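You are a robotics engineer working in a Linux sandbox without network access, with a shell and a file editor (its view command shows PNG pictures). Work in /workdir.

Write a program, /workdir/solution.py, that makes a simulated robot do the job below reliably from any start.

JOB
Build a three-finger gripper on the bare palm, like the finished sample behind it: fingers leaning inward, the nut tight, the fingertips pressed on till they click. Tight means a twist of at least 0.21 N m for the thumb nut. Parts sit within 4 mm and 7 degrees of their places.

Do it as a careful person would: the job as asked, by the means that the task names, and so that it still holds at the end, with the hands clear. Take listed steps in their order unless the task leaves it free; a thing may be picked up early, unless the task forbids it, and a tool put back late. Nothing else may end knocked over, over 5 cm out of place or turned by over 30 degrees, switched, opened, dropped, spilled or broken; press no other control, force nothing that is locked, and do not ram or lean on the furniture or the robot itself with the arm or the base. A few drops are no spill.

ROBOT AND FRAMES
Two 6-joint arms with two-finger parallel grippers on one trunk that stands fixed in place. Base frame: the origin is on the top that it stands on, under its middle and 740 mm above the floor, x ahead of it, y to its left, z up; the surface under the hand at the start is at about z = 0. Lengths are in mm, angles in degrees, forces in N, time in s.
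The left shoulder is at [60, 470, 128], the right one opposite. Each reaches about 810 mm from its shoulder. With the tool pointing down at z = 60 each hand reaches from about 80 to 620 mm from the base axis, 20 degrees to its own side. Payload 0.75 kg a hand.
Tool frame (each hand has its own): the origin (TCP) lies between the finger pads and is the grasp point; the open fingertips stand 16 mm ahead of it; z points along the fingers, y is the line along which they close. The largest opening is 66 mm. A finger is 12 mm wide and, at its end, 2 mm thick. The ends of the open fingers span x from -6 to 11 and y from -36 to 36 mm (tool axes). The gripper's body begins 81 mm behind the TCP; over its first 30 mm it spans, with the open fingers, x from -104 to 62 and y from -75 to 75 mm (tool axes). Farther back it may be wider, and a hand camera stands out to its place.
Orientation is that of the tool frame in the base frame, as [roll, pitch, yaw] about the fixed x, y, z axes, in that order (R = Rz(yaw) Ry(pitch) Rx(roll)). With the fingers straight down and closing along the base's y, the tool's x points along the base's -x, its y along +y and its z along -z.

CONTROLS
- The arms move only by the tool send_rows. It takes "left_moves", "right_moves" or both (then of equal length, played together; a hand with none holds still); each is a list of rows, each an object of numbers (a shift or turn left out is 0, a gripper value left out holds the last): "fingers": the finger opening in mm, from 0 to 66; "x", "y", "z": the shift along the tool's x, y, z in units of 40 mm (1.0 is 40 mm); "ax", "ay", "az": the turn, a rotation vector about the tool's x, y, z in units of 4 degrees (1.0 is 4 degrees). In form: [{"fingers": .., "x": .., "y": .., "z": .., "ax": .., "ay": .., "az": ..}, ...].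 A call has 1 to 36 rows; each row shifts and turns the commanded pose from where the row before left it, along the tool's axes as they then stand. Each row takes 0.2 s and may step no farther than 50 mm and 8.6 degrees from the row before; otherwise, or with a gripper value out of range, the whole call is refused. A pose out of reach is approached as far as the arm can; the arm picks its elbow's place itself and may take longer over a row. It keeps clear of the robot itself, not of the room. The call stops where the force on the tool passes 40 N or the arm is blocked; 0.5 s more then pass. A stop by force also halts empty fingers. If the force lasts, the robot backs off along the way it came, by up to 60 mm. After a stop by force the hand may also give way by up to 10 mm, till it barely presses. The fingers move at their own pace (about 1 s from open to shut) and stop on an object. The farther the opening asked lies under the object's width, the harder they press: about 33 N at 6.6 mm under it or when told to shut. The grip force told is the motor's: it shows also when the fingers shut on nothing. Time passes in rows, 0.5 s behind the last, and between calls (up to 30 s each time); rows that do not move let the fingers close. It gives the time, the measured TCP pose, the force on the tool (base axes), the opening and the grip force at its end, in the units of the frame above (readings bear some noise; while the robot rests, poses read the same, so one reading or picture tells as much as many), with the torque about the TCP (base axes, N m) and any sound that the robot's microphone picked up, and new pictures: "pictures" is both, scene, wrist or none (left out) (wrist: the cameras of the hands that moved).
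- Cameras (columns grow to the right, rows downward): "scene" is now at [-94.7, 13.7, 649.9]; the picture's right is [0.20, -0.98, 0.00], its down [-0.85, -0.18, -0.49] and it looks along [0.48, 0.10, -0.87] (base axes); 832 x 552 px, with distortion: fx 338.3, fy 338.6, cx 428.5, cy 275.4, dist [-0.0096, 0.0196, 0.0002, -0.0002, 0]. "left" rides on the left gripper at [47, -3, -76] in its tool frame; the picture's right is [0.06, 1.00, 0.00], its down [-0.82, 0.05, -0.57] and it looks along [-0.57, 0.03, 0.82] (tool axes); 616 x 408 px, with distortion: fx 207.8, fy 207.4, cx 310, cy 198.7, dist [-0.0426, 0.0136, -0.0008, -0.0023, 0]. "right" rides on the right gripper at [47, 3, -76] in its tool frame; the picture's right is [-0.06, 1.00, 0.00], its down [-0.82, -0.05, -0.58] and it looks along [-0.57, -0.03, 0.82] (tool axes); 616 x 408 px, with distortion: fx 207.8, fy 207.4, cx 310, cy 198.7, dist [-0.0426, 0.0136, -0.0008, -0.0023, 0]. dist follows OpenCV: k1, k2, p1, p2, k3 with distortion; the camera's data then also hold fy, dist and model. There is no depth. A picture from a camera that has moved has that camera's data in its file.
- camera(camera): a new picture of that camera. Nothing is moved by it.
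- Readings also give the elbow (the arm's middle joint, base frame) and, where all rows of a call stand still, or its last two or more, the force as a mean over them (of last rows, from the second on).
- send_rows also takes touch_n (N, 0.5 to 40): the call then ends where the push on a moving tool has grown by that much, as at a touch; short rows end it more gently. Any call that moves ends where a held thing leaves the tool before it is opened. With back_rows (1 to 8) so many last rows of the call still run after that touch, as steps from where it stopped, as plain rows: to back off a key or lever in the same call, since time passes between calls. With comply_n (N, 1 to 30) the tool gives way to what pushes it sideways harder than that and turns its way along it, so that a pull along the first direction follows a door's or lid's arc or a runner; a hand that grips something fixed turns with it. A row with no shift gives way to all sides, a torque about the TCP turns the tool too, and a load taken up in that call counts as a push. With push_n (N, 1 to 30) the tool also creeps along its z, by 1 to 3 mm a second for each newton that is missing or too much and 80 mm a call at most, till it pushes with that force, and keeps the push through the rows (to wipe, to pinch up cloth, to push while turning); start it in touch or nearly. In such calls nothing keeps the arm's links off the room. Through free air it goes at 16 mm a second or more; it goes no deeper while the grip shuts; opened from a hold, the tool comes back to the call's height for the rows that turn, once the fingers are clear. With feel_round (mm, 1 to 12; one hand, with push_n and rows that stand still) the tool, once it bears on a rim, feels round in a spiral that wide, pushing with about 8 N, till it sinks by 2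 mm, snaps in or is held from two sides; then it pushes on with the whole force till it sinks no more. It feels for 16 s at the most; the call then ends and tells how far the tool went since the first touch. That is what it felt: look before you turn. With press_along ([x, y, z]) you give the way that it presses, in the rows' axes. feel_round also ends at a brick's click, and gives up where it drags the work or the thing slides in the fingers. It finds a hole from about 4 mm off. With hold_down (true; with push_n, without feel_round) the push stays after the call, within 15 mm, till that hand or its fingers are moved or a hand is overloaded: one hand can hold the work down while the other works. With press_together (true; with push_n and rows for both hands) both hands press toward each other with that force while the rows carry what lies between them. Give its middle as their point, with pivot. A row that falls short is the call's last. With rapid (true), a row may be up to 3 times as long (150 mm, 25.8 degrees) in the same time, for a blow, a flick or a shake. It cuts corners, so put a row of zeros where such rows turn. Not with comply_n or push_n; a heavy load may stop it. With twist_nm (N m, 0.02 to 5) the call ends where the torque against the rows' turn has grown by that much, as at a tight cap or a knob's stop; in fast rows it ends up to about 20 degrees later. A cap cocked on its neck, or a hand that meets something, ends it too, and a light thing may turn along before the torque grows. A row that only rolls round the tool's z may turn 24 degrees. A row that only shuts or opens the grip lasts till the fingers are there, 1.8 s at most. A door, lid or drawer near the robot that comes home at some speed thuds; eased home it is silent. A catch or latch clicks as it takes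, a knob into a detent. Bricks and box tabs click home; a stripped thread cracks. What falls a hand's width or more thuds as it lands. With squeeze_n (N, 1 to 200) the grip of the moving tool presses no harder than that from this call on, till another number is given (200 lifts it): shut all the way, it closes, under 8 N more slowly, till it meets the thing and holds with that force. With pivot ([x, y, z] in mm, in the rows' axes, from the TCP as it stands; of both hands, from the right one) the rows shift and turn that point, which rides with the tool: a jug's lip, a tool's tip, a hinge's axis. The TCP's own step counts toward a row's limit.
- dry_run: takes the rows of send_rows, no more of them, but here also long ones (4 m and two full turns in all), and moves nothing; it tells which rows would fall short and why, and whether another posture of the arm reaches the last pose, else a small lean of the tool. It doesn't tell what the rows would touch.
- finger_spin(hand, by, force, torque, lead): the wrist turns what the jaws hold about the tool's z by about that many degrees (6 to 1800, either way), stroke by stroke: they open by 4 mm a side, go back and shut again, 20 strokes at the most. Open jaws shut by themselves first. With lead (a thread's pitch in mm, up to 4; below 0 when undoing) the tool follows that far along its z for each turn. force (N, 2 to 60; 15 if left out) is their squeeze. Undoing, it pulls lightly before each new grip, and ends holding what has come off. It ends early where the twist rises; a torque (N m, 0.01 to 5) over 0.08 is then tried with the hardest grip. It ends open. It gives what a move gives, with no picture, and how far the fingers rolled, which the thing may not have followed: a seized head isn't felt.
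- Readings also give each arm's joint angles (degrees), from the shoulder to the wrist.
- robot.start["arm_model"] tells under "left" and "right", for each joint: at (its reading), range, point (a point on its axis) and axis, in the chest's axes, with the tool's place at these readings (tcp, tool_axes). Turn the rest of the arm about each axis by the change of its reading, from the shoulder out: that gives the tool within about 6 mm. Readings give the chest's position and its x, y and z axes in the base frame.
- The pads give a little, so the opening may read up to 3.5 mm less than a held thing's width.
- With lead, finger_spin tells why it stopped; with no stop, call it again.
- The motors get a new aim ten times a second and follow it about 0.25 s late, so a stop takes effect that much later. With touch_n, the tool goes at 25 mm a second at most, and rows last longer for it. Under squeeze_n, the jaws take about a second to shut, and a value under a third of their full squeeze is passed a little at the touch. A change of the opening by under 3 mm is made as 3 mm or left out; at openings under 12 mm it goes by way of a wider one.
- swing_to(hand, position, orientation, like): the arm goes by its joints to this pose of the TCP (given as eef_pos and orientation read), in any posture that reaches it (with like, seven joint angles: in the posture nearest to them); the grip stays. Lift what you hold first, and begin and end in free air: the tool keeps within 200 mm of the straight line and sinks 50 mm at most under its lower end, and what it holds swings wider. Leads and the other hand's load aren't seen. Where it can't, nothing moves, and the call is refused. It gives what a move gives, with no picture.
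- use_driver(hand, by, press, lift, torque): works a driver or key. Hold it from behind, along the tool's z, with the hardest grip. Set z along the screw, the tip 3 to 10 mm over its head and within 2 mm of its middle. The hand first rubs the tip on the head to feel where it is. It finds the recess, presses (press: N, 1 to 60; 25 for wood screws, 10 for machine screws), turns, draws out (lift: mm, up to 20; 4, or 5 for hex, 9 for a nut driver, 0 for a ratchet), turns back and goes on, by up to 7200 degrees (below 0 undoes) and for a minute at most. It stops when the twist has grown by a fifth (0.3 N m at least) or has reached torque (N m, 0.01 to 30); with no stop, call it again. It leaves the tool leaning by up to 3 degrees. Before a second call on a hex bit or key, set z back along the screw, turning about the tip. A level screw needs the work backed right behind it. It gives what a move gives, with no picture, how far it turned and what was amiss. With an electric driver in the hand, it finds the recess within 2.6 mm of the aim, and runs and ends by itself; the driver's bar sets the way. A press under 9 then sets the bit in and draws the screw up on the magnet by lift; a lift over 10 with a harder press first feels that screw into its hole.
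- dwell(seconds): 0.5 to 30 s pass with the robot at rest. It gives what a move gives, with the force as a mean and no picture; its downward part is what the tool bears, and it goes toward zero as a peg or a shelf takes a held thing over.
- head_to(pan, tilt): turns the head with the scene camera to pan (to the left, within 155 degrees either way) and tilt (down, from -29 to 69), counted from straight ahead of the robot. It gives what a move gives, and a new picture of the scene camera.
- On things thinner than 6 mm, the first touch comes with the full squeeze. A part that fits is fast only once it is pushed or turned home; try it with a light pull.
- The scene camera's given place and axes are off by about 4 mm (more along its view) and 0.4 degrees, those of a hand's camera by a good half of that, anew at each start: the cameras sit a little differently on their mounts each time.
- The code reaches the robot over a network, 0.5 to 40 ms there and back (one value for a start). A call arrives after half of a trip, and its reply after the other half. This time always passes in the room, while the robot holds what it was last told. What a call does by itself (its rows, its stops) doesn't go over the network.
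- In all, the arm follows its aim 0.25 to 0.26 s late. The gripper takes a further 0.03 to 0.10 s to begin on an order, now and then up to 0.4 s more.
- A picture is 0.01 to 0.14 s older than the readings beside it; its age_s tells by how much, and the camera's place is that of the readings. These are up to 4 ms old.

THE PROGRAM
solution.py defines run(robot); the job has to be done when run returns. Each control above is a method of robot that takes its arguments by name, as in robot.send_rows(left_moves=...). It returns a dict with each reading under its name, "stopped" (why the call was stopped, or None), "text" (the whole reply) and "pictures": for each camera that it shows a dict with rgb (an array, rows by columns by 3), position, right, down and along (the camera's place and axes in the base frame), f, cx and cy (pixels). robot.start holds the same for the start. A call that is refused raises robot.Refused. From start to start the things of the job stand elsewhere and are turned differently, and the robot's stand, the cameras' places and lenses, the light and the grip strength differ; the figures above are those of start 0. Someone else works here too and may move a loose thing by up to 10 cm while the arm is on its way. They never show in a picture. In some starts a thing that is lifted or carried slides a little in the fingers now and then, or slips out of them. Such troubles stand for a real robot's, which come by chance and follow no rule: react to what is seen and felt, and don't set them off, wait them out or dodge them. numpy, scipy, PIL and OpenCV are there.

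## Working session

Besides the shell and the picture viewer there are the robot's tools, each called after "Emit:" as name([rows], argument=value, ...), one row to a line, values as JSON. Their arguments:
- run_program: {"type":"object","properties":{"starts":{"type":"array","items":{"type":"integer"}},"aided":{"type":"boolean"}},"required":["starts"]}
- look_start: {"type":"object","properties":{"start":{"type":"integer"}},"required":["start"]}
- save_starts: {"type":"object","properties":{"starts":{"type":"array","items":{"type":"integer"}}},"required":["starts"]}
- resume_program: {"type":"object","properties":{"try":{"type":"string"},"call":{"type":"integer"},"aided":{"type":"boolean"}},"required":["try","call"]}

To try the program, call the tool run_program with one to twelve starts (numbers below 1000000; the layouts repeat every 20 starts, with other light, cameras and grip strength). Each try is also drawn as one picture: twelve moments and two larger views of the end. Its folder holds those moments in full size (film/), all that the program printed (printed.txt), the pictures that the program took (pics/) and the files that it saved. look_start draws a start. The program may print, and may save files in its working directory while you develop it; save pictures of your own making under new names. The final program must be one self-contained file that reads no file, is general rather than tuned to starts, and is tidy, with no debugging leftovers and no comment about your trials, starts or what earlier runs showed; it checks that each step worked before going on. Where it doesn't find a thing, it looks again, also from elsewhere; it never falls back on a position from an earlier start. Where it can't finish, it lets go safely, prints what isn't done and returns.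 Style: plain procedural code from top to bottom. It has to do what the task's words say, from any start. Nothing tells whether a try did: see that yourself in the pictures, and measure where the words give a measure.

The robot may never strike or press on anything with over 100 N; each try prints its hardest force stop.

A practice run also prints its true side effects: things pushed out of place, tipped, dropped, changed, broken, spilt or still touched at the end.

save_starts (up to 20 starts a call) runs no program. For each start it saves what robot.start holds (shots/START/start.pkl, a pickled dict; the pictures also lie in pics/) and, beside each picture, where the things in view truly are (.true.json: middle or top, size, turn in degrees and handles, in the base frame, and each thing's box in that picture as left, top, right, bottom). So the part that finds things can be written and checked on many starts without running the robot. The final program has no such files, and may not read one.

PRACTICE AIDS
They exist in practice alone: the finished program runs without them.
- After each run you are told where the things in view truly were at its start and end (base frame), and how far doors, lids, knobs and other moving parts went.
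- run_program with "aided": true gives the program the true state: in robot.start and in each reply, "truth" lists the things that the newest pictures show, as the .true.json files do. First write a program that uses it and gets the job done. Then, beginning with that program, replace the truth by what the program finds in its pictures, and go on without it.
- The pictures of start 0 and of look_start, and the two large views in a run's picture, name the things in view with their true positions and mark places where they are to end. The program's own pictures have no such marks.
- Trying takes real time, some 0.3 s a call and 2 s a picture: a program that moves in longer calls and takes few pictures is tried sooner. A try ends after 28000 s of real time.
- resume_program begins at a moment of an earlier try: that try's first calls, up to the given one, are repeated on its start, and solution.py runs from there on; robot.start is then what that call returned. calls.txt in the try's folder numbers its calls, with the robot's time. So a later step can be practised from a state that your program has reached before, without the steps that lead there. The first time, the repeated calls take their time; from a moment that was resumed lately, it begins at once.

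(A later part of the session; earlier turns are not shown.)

View /tmp/m.png

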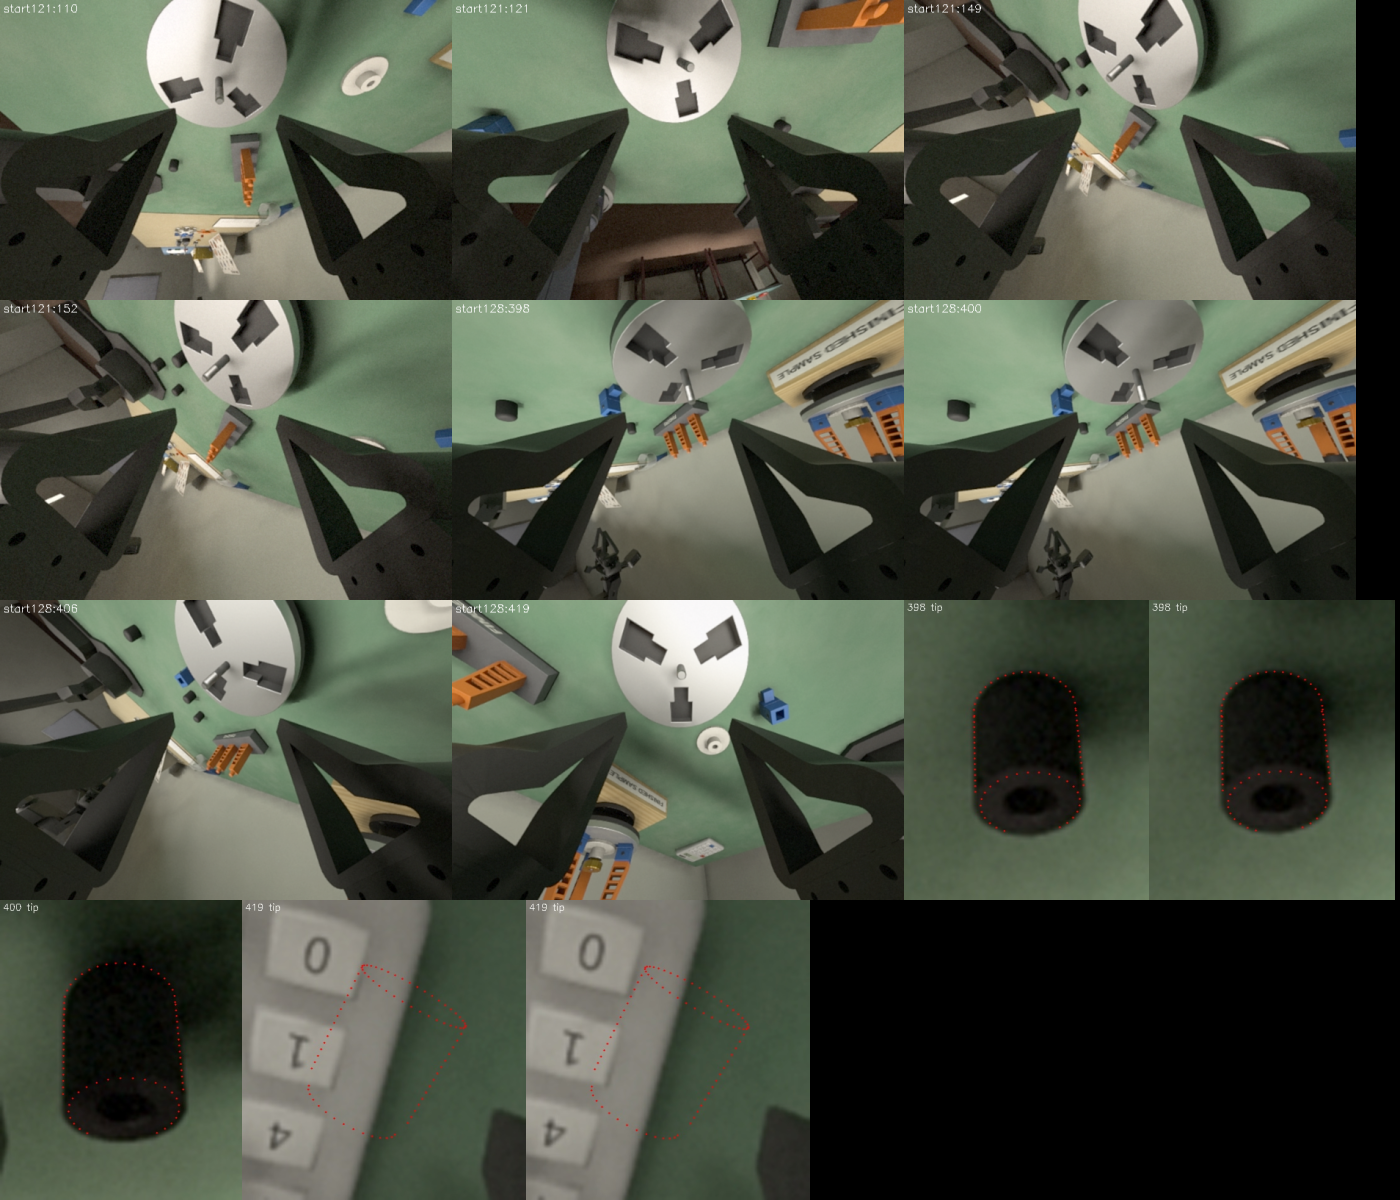

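```bash
cd /workdir; ls; ls src dev; wc -l src/*; cat dev/mk.sh
```

```text
__pycache__
dev
pics
runs
shots
solution.py
src
start0
dev:
cal1.pkl
cal1.py
cal2.py
core.py
core.sh
ed.py
fitgeo.py
g_fi.py
g_fi2.py
g_jaw.py
g_kn.py
g_palm.py
g_rd.py
geo.py
keep
kin.py
lib.py
mk.sh
mkx.py
mont.py
mounts.pkl
pic.py
plot.py
rel.py
runs
show.sh
sum.py
t118.py
t_cal.py
t_close.py
t_k.py
t_m.py
t_m2.py
t_ng.py
t_ng2.py
t_plan.py
t_s.py
t_scene.py
t_sends.py
x_all.py
x_cal.py
x_common.py
x_drop.py
x_ident.py
x_kn.py
x_nut.py
x_nut2.py
x_servo.py
x_trace.py
xhead.py

src:
a_base.py
b_shapes.py
c_arm.py
d_vision.py
e_search.py
f_paths.py
g_look.py
g_seats.py
h_grasps.py
i_handle.py
j_mount.py
k_job.py
   70 src/a_base.py
  146 src/b_shapes.py
  178 src/c_arm.py
  236 src/d_vision.py
  128 src/e_search.py
   98 src/f_paths.py
  190 src/g_look.py
   28 src/g_seats.py
  161 src/h_grasps.py
  182 src/i_handle.py
  273 src/j_mount.py
  164 src/k_job.py
 1854 total
#!/bin/bash
# usage: [STATE=runs/x/stateN.pkl] mk.sh files...  (core sources + experiment -> solution.py)
cd /workdir; cat src/[a-y]_*.py "$@" > solution.py
if [ -n "$STATE" ]; then echo "import base64; _STATE = pickle.loads(base64.b64decode('$(base64 -w0 $STATE)'))" >> solution.py; fi
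python3 -m py_compile solution.py && wc -l solution.py
```

```bash
cd /workdir; cat src/a_base* src/b_shapes* src/c_arm*
```

```text
"""Builds the three-finger gripper on the bare palm: knuckles, clamp plate, nut, fingers, tips.

Lengths are in mm, angles in degrees, forces in N. A pose is a 4 x 4 matrix, in the base frame
unless its name says otherwise. A part's frame has its origin at the middle of its foot, z up and,
once it is mounted, x pointing away from the palm's stud.
"""
import contextlib
import itertools
from types import SimpleNamespace as Record

import cv2
import numpy as np
from numpy.linalg import inv, norm
from scipy.optimize import least_squares, lsq_linear
from scipy.spatial import ConvexHull
from scipy.spatial.transform import Rotation


class Trouble(Exception):
    """A step did not work; the message says what was seen or felt."""


# ---------------------------------------------------------------- poses

UP = np.array([0.0, 0.0, 1.0])


def shift(x=0.0, y=0.0, z=0.0):
    pose = np.eye(4)
    pose[:3, 3] = x, y, z
    return pose


def turn(axis, degrees):
    i, j = {"x": (1, 2), "y": (2, 0), "z": (0, 1)}[axis]
    pose = np.eye(4)
    pose[i, i] = pose[j, j] = np.cos(np.radians(degrees))
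    pose[j, i] = np.sin(np.radians(degrees))
    pose[i, j] = -pose[j, i]
    return pose


def from_step(step):
    """The pose given by a shift and a rotation vector."""
    pose = shift(*step[:3])
    pose[:3, :3] = cv2.Rodrigues(np.radians(np.asarray(step[3:], float)))[0]
    return pose


def to_step(pose):
    return np.r_[pose[:3, 3], Rotation.from_matrix(pose[:3, :3]).as_rotvec(degrees=True)]


def place(pose, points):
    return np.asarray(points, float) @ pose[:3, :3].T + pose[:3, 3]


def angle_between(a, b):
    return np.degrees(np.arccos(np.clip(a @ b / (norm(a) * norm(b)), -1, 1)))


def heading(vector):
    return np.degrees(np.arctan2(vector[1], vector[0]))


def levelled(pose):
    """The nearest pose that stands upright on the table."""
    return shift(*pose[:2, 3]) @ turn("z", heading(pose[:2, 0]))


# ---------------------------------------------------------------- shapes

def block(x0, x1, half_y, z0, z1):
    corners = ((x0, -half_y), (x1, -half_y), (x1, half_y), (x0, half_y))
    return np.array([[x, y, z] for z in (z0, z1) for x, y in corners], float)


def ring(radius, z, count=24, x=0.0):
    """Edge samples round a level circle. A sample is a point and the piece of edge that it stands for."""
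    a = np.linspace(0, 2 * np.pi, count, endpoint=False)
    spokes = radius * np.c_[np.cos(a), np.sin(a), 0 * a]
    return np.c_[spokes + [x, 0, z], np.cross([0, 0, a[1]], spokes)]


def lathe(*profile, x=0.0):
    """Corners of a convex round body with the profile (radius, z), ..."""
    return np.vstack([ring(radius, z, 20, x)[:, :3] for radius, z in profile])


def line(a, b, spacing=2.5):
    """Edge samples along a straight edge."""
    a, b = np.array(a, float), np.array(b, float)
    count = max(1, int(norm(b - a) / spacing))
    along = (np.arange(count)[:, None] + 1) / (count + 1)
    return np.c_[a + along * (b - a), np.tile((b - a) / count, (count, 1))]


def outline(corners, spacing=2.5):
    return np.vstack([line(a, b, spacing) for a, b in zip(corners, np.roll(corners, -1, axis=0))])


def prism_edges(corners, spacing=2.5):
    low, high = np.split(corners, 2)
    return np.vstack([outline(low, spacing), outline(high, spacing)] + [line(a, b, spacing) for a, b in zip(low, high)])


def place_edges(pose, edges):
    return np.c_[place(pose, edges[:, :3]), edges[:, 3:] @ pose[:3, :3].T]


def planes_of(corners):
    return np.unique(np.round(ConvexHull(corners).equations, 5), axis=0)


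def make_shape(solids, edges=(), rounds=(), spacing=5.0, colour=None, sides=(), period=360):
    """A body made of convex solids.

    Rounds are upright cylinders (radius, z0, z1, x) whose flanks show as edges. Sides are the directions
    that can point down when it has fallen over. Turned by the period about its z, it looks the same.
    """
    planes = [planes_of(solid) for solid in solids]
    skin = list(solids)
    for solid, faces in zip(solids, planes):
        axes = [np.linspace(a, b, int((b - a) / spacing) + 2) for a, b in zip(solid.min(0), solid.max(0))]
        grid = np.stack(np.meshgrid(*axes), -1).reshape(-1, 3)
        depth = (grid @ faces[:, :3].T + faces[:, 3]).max(1)
        skin.append(grid[(depth < 0.01) & (depth > -0.8 * spacing)])
    corners = np.vstack(solids)
    middle = (corners.min(0) + corners.max(0)) / 2
    rests = []
    for down in ((0, 0, -1), *sides):
        rest = turn("y", angle_between(np.array(down), -UP)) @ turn("z", -heading(down))
        rests.append(shift(*-place(rest, middle)[:2], -place(rest, corners)[:, 2].min()) @ rest)
    return Record(solids=solids, planes=planes, edges=np.vstack([np.zeros((0, 6)), *edges]), rounds=rounds,
                  skin=np.vstack(skin), corners=corners, middle=middle, colour=colour, rests=rests, period=period,
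                  radius=norm(corners - middle, axis=1).max())


PALM_TOP = 58.0
STUD_TOP = 96.0
PEG_X = -12.0
# Turned round its blade's middle line, a finger looks nearly the same.
MIRRORED = shift(z=24.8) @ turn("y", -10.4) @ turn("z", 180) @ turn("y", 10.4) @ shift(z=-24.8)


def palm_shape():
    half = [(19.2, 8.05), (35.3, 8.05), (35.3, 13.1), (61.7, 13.1)]
    pocket = [[x, -y, PALM_TOP] for x, y in half] + [[x, y, PALM_TOP] for x, y in half[::-1]]
    edges = [ring(69, PALM_TOP, 110), ring(69, PALM_TOP - 11.5, 40)]
    edges += [outline(place(turn("z", a), pocket), 3.2) for a in (0, 120, 240)]
    solids = [lathe((69, 38), (69, PALM_TOP)), lathe((52, 0), (52, 38)), lathe((4, PALM_TOP), (4, STUD_TOP))]
    return make_shape(solids, edges, [(4, PALM_TOP, STUD_TOP - 2, 0)], 7, "grey", period=120)


def knuckle_shape():
    body, toe = block(-11.85, 11.85, 11.8, 0.2, 37.8), block(-27.9, -11, 6.8, 0.2, 11.3)
    toe_edges = prism_edges(toe)
    edges = [prism_edges(body), toe_edges[toe_edges[:, 0] < -13], outline(block(-7.8, 7.8, 5.9, 0, 37.8)[4:], 2)]
    sides = [(0, 1, 0), (0, -1, 0), (1, 0, 0), (-26.5, 0, 16.1), (0, 0, 1)]
    return make_shape([body, toe], edges, colour="blue", sides=sides)


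def finger_shape():
    def ends(z, inset=0.0):
        rise = max(0.0, z - 24.8) / 65.4
        return -12.2 - 6.7 * rise + inset, 12.2 - 17.3 * rise - inset

    def face(y, heights, inset=0.0):
        return [[ends(z, inset)[0], y, z] for z in heights] + [[ends(z, inset)[1], y, z] for z in heights[::-1]]

    half = 9.0
    tenon, foot = block(-6.7, 6.7, 4.5, 0, 19), block(*ends(18), half, 18, 24.8)
    blade = np.array(face(-half, (24.8, 90.2)) + face(half, (24.8, 90.2)))
    tenon_edges = prism_edges(tenon)
    edges = [tenon_edges[tenon_edges[:, 2] < 17], ring(4, 98, 12, PEG_X)]
    edges += [outline(np.array(face(y, (18, 24.8, 90.2))), 3) for y in (-half, half)]
    edges += [line([x, -half, z], [x, half, z]) for z in (18, 90.2) for x in ends(z)]
    edges += [outline(np.array(face(y, (z, z + 7.45), 2.8)), 4) for y in (-half, half) for z in 25.4 + 10.55 * np.arange(5)]
    sides = [(0, 1, 0), (0, -1, 0), (65.4, 0, 17.3), (-72.2, 0, -6.7)]
    return make_shape([tenon, foot, blade, lathe((4, 90), (4, 98), x=PEG_X)], edges, [(4, 90.2, 97, PEG_X)],
                      colour="orange", sides=sides)


SHAPES = {
    "palm": palm_shape(),
    "knuckle": knuckle_shape(),
    "finger": finger_shape(),
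    "plate": make_shape([lathe((29, 0), (29, 5.4)), lathe((11.9, 5), (11.9, 22))],
                        [ring(29, 5.4, 60), ring(11.9, 22, 28), ring(11.9, 5.4, 28), ring(4.6, 22, 16), ring(29, 0, 30)],
                        [(11.9, 5.4, 22, 0)], colour="white", sides=[(0, 0, 1), (16.6, 0, 17.1)], period=0),
    "nut": make_shape([lathe((14.8, 5), (14.8, 15)), lathe((7.5, 0), (7.5, 6))],
                      [ring(14.8, 15, 40), ring(14.8, 5, 40), ring(4.9, 15, 16), ring(7.5, 0, 20)],
                      [(14.8, 5, 15, 0)], colour="brass", sides=[(0, 0, 1), (1, 0, 0)], period=0),
    "tip": make_shape([lathe((11, 0), (11, 23), (8, 27))], [ring(11, 0, 40), ring(10, 25, 30)], [(11, 0, 23, 0)],
                      colour="black", sides=[(1, 0, 0)], period=0),
    "holder": make_shape([block(-85, 85, 28, 0, 24)], [prism_edges(block(-85, 85, 28, 0, 24), 6)], spacing=8,
                         colour="laden", period=180),
    "stand": make_shape([block(-88, 88, 88, 0, 40)], [prism_edges(block(-88, 88, 88, 0, 40), 8)], spacing=12,
                        colour="wood", period=0),
    "sample": make_shape([lathe((54, 40), (54, 78)), lathe((71, 78), (71, 100), (52, 228))], spacing=10),
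    "base": make_shape([lathe((118, 0), (118, 20)), lathe((72, 0), (72, 160)), block(-290, 0, 62, 0, 70)], spacing=20),
    "mast": make_shape([lathe((55, 0), (55, 48)), block(-42, 42, 38, 48, 108),
                        place(shift(z=90) @ turn("y", -24), block(-24, 24, 22, 0, 520))], spacing=12),
}

# One jaw, with y counted outward from its gripping face; its mirror image; and the rest of the hand.
JAW = np.array([[x, y, z] for z, xs, ys in ((16.5, (-1.6, 8.2), (0, 2.2)), (-14, (-12.5, 14.5), (1.5, 15)),
                                            (-44, (-25, 28), (4, 27)), (-81, (-24, 26), (6, 27)))
                for x in xs for y in ys], float)
JAW_EDGES = np.vstack([line((8.2, 0, 16), (-1.6, 0, 16), 1.5), line((-2.5, 0.25, 13.5), (-19, 4.8, -32), 2),
                       line((8.5, 2.8, 14.5), (13.7, 13.8, -11.3), 2)])
JAWS = {side: make_shape([JAW * [1, side, 1]], [JAW_EDGES * [1, side, 1, 1, side, 1]], spacing=8) for side in (1, -1)}
HAND = make_shape([block(-30, 30, 78, -125, -81), block(-106, 0, 26, -135, -81), block(20, 64, 12, -95, -64),
                   block(-35, 35, 35, -225, -110)], spacing=15)


# ---------------------------------------------------------------- arms

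# Width of the band in which a joint's friction holds it against its motor, shoulder to wrist.
STICKY = np.array([0.3, 2.0, 0.7, 0.1, 0.3, 0.4])
# A joint that trails its command by more than this is held back, and the rest of the lag is given up.
MOST_LAG = 5.0
DOWN = turn("y", 180)


def make_arm(robot, side):
    start = robot.start
    model = start["arm_model"][side]
    points = np.array(model["point"], float)
    shoulder, elbow, wrist = points[1], points[3], points[5]
    arm = Record(robot=robot, side=side, bias=np.zeros(6), slack=np.zeros(6), clicked=False,
                 held=None, grip=None, grasp=None, mishaps=0,
                 shoulder=np.array(start["chest position"]) + shoulder @ np.array(start["chest axes"]),
                 lengths=(norm(elbow - shoulder), norm(wrist - elbow), norm(model["tcp"] - wrist)))
    take_readings(arm, start)
    arm.aim = arm.read
    real = [0, 1, 3, 4, 5, 6]
    zero = (arm.q - np.array(model["at"])[real]) * [0, 1, 1, 0, 1, 0]
    arm.low, arm.high = np.array(model["range"], float)[real].T + zero
    arm.low[[2, 4]] = 12, 12
    arm.mount = arm.nominal_mount = inv(arm.read) @ camera_pose(start["pictures"][side])
    return arm


def links(arm, q):
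    """Elbow, wrist and tool pose at the joint angles q."""
    elbow = shift(*arm.shoulder) @ turn("z", q[0]) @ turn("y", q[1]) @ shift(z=arm.lengths[0])
    wrist = elbow @ turn("y", q[2]) @ shift(z=arm.lengths[1])
    tool = wrist @ turn("z", q[3]) @ turn("y", q[4]) @ turn("z", q[5]) @ shift(z=arm.lengths[2])
    return elbow[:3, 3], wrist[:3, 3], tool


def joints(arm, tool):
    """Joint angles, elbow up, for a tool pose; the elbow is straight where that is too far off."""
    upper, fore, hand = arm.lengths
    reach = tool[:3, 3] - hand * tool[:3, 2] - arm.shoulder
    bend = np.arccos(np.clip((reach @ reach - upper ** 2 - fore ** 2) / (2 * upper * fore), -1, 1))
    lean = np.arctan2(norm(reach[:2]), reach[2]) - np.arctan2(fore * np.sin(bend), upper + fore * np.cos(bend))
    rest = (turn("z", heading(reach)) @ turn("y", np.degrees(lean + bend))).T @ tool
    pitch = np.arccos(np.clip(rest[2, 2], -1, 1))
    return np.r_[heading(reach), np.degrees([lean, bend]), heading(rest[:2, 2]), np.degrees(pitch),
                 heading((-rest[2, 0], rest[2, 1]))]


def room_in_joints(arm, tool):
    """How far the nearest joint is from its end at that tool pose."""
    q = joints(arm, tool)
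    return min((q - arm.low).min(), (arm.high - q).min())


def tool_pose(arm):
    """Where the tool truly is: the readings, corrected by the joints' calibration."""
    return links(arm, arm.q + arm.bias)[2]


def take_readings(arm, reply):
    arm.read = shift(*reply[arm.side + "_eef_pos"])
    arm.read[:3, :3] = Rotation.from_euler("xyz", reply[arm.side + "_orientation"], degrees=True).as_matrix()
    arm.q = joints(arm, arm.read)
    arm.opening = reply[arm.side + "_opening"]
    arm.force = np.array(reply[arm.side + "_contact_force"])
    arm.twist = -np.array(reply[arm.side + "_moment"]) @ arm.read[:3, 2]
    arm.clicked = arm.clicked or any(sound in str(reply.get("heard")) for sound in ("snap", "click"))


def play(arm, rows, **options):
    reply = arm.robot.send_rows(**{arm.side + "_moves": rows}, **options)
    take_readings(arm, reply)
    if reply["stopped"]:
        arm.aim, arm.slack = arm.read, np.zeros(6)
        raise Trouble(f"the {arm.side} arm {reply['stopped']}")
    return reply


def row_to(arm, aim):
    """The row that takes the command to this pose."""
    step, arm.aim = to_step(inv(arm.aim) @ aim) / [40, 40, 40, 4, 4, 4], aim
    return {name: value for name, value in zip(("x", "y", "z", "ax", "ay", "az"), step.tolist()) if abs(value) > 1e-9}


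def send(arm, aims):
    """Commands the tool through these poses, one a row."""
    for first in range(0, len(aims), 36):
        before, aimed = arm.q, joints(arm, arm.aim)
        play(arm, [row_to(arm, aim) for aim in aims[first:first + 36]])
        arm.slack = np.clip(arm.slack + joints(arm, arm.aim) - aimed - (arm.q - before), -STICKY / 2, STICKY / 2)


def move_joints(arm, goals, pace=30.0):
    """Moves through these true joint angles, taking up the friction where a joint turns back."""
    aimed, slack, aims = joints(arm, arm.aim), arm.slack, []
    q = aimed + arm.bias - np.clip(aimed - arm.q, -MOST_LAG, MOST_LAG)
    for goal in goals:
        change = goal - q
        wanted = slack + (np.sign(change) * STICKY / 2 - slack) * np.clip(abs(change) / (0.05 + 0.06 * STICKY), 0, 1) ** 2
        aimed = aimed + wanted - slack
        path = [links(arm, aimed + change * t)[2] for t in np.linspace(0, 1, 9)]
        steps = abs(np.array([to_step(inv(a) @ b) for a, b in zip(path, path[1:])]))
        count = int(8 * max(norm(steps[:, :3], axis=1).max() / pace, norm(steps[:, 3:], axis=1).max() / 5.5)) + 1
        aims += [links(arm, aimed + change * (i + 1) / count)[2] for i in range(count)]
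        aimed, q, slack = aimed + change, goal, wanted
    send(arm, aims)


def move_straight(arm, goal, pace=15.0):
    now = tool_pose(arm)
    step = to_step(inv(now) @ goal)
    count = int(norm(step[:3]) / 25) + 1
    move_joints(arm, [joints(arm, now @ from_step(step * (i + 1) / count)) for i in range(count)], pace)


def joint_rates(arm, point):
    """How a point of the tool (given in its frame) shifts and the tool turns, per degree of each joint."""
    now, rates = tool_pose(arm), []
    for step in 0.01 * np.eye(6):
        then = links(arm, arm.q + arm.bias + step)[2]
        rates.append(np.r_[place(then, point) - place(now, point), to_step(then @ inv(now))[3:]] * 100)
    return np.array(rates).T


def miss_of(arm, goal, point):
    now = tool_pose(arm)
    return np.r_[place(goal, point) - place(now, point), to_step(goal @ inv(now))[3:]]


def nudge(arm, goal, point):
    """A small move toward the goal, as exact as can be for the point's level place.

    A joint that turns back stops at an uncertain angle, so it does that only where the others can't make up for it.
    """
    weights = np.array([4, 4, 1.2, 2, 2, 2.5])
    rates, miss = joint_rates(arm, point) * weights[:, None], miss_of(arm, goal, point) * weights
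    best = None
    for back in itertools.product((False, True), repeat=3):
        free = np.r_[back, True, True, True]
        low, high = np.where(free | (arm.slack < 0), -np.inf, 0), np.where(free | (arm.slack >= 0), np.inf, 0)
        solution = lsq_linear(rates, miss, (low, high), "bvls")
        cost = 2 * solution.cost + np.dot(back, (3, 14, 10))
        if best is None or cost < best.cost:
            best = Record(cost=cost, change=solution.x)
    move_joints(arm, [arm.q + arm.bias + best.change], 8)


def settle(arm, goal, point=(0, 0, 0), across=1.0, along=2.0, tries=5):
    """Brings the tool to the goal, its point to within the given level and upright distances."""
    if norm(miss_of(arm, goal, point)) > 14:
        move_straight(arm, goal)
    for _ in range(tries):
        miss = miss_of(arm, goal, point)
        if norm(miss[:2]) < across and abs(miss[2]) < along and norm(miss[3:]) < 1.5 + across / 2:
            break
        nudge(arm, goal, point)


def set_jaws(arm, opening):
    play(arm, [{"fingers": float(opening)}])


def shift_command(arm, change):
    """Changes what the joints are told while their friction, or the work, keeps them where they are."""
    send(arm, [links(arm, joints(arm, arm.aim) + change)[2]])
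    arm.slack = np.zeros(6)


def roll(arm, degrees):
    """Turns the wrist's last joint alone, and rests for a steady reading."""
    count = int(abs(degrees) / 23) + 1
    send(arm, [arm.aim @ turn("z", degrees * min(1, (number + 1) / count)) for number in range(count + 2)])


def camera_pose(picture):
    pose = shift(*picture["position"])
    pose[:3, :3] = Rotation.from_matrix(np.c_[picture["right"], picture["down"], picture["along"]]).as_matrix()
    return pose
```

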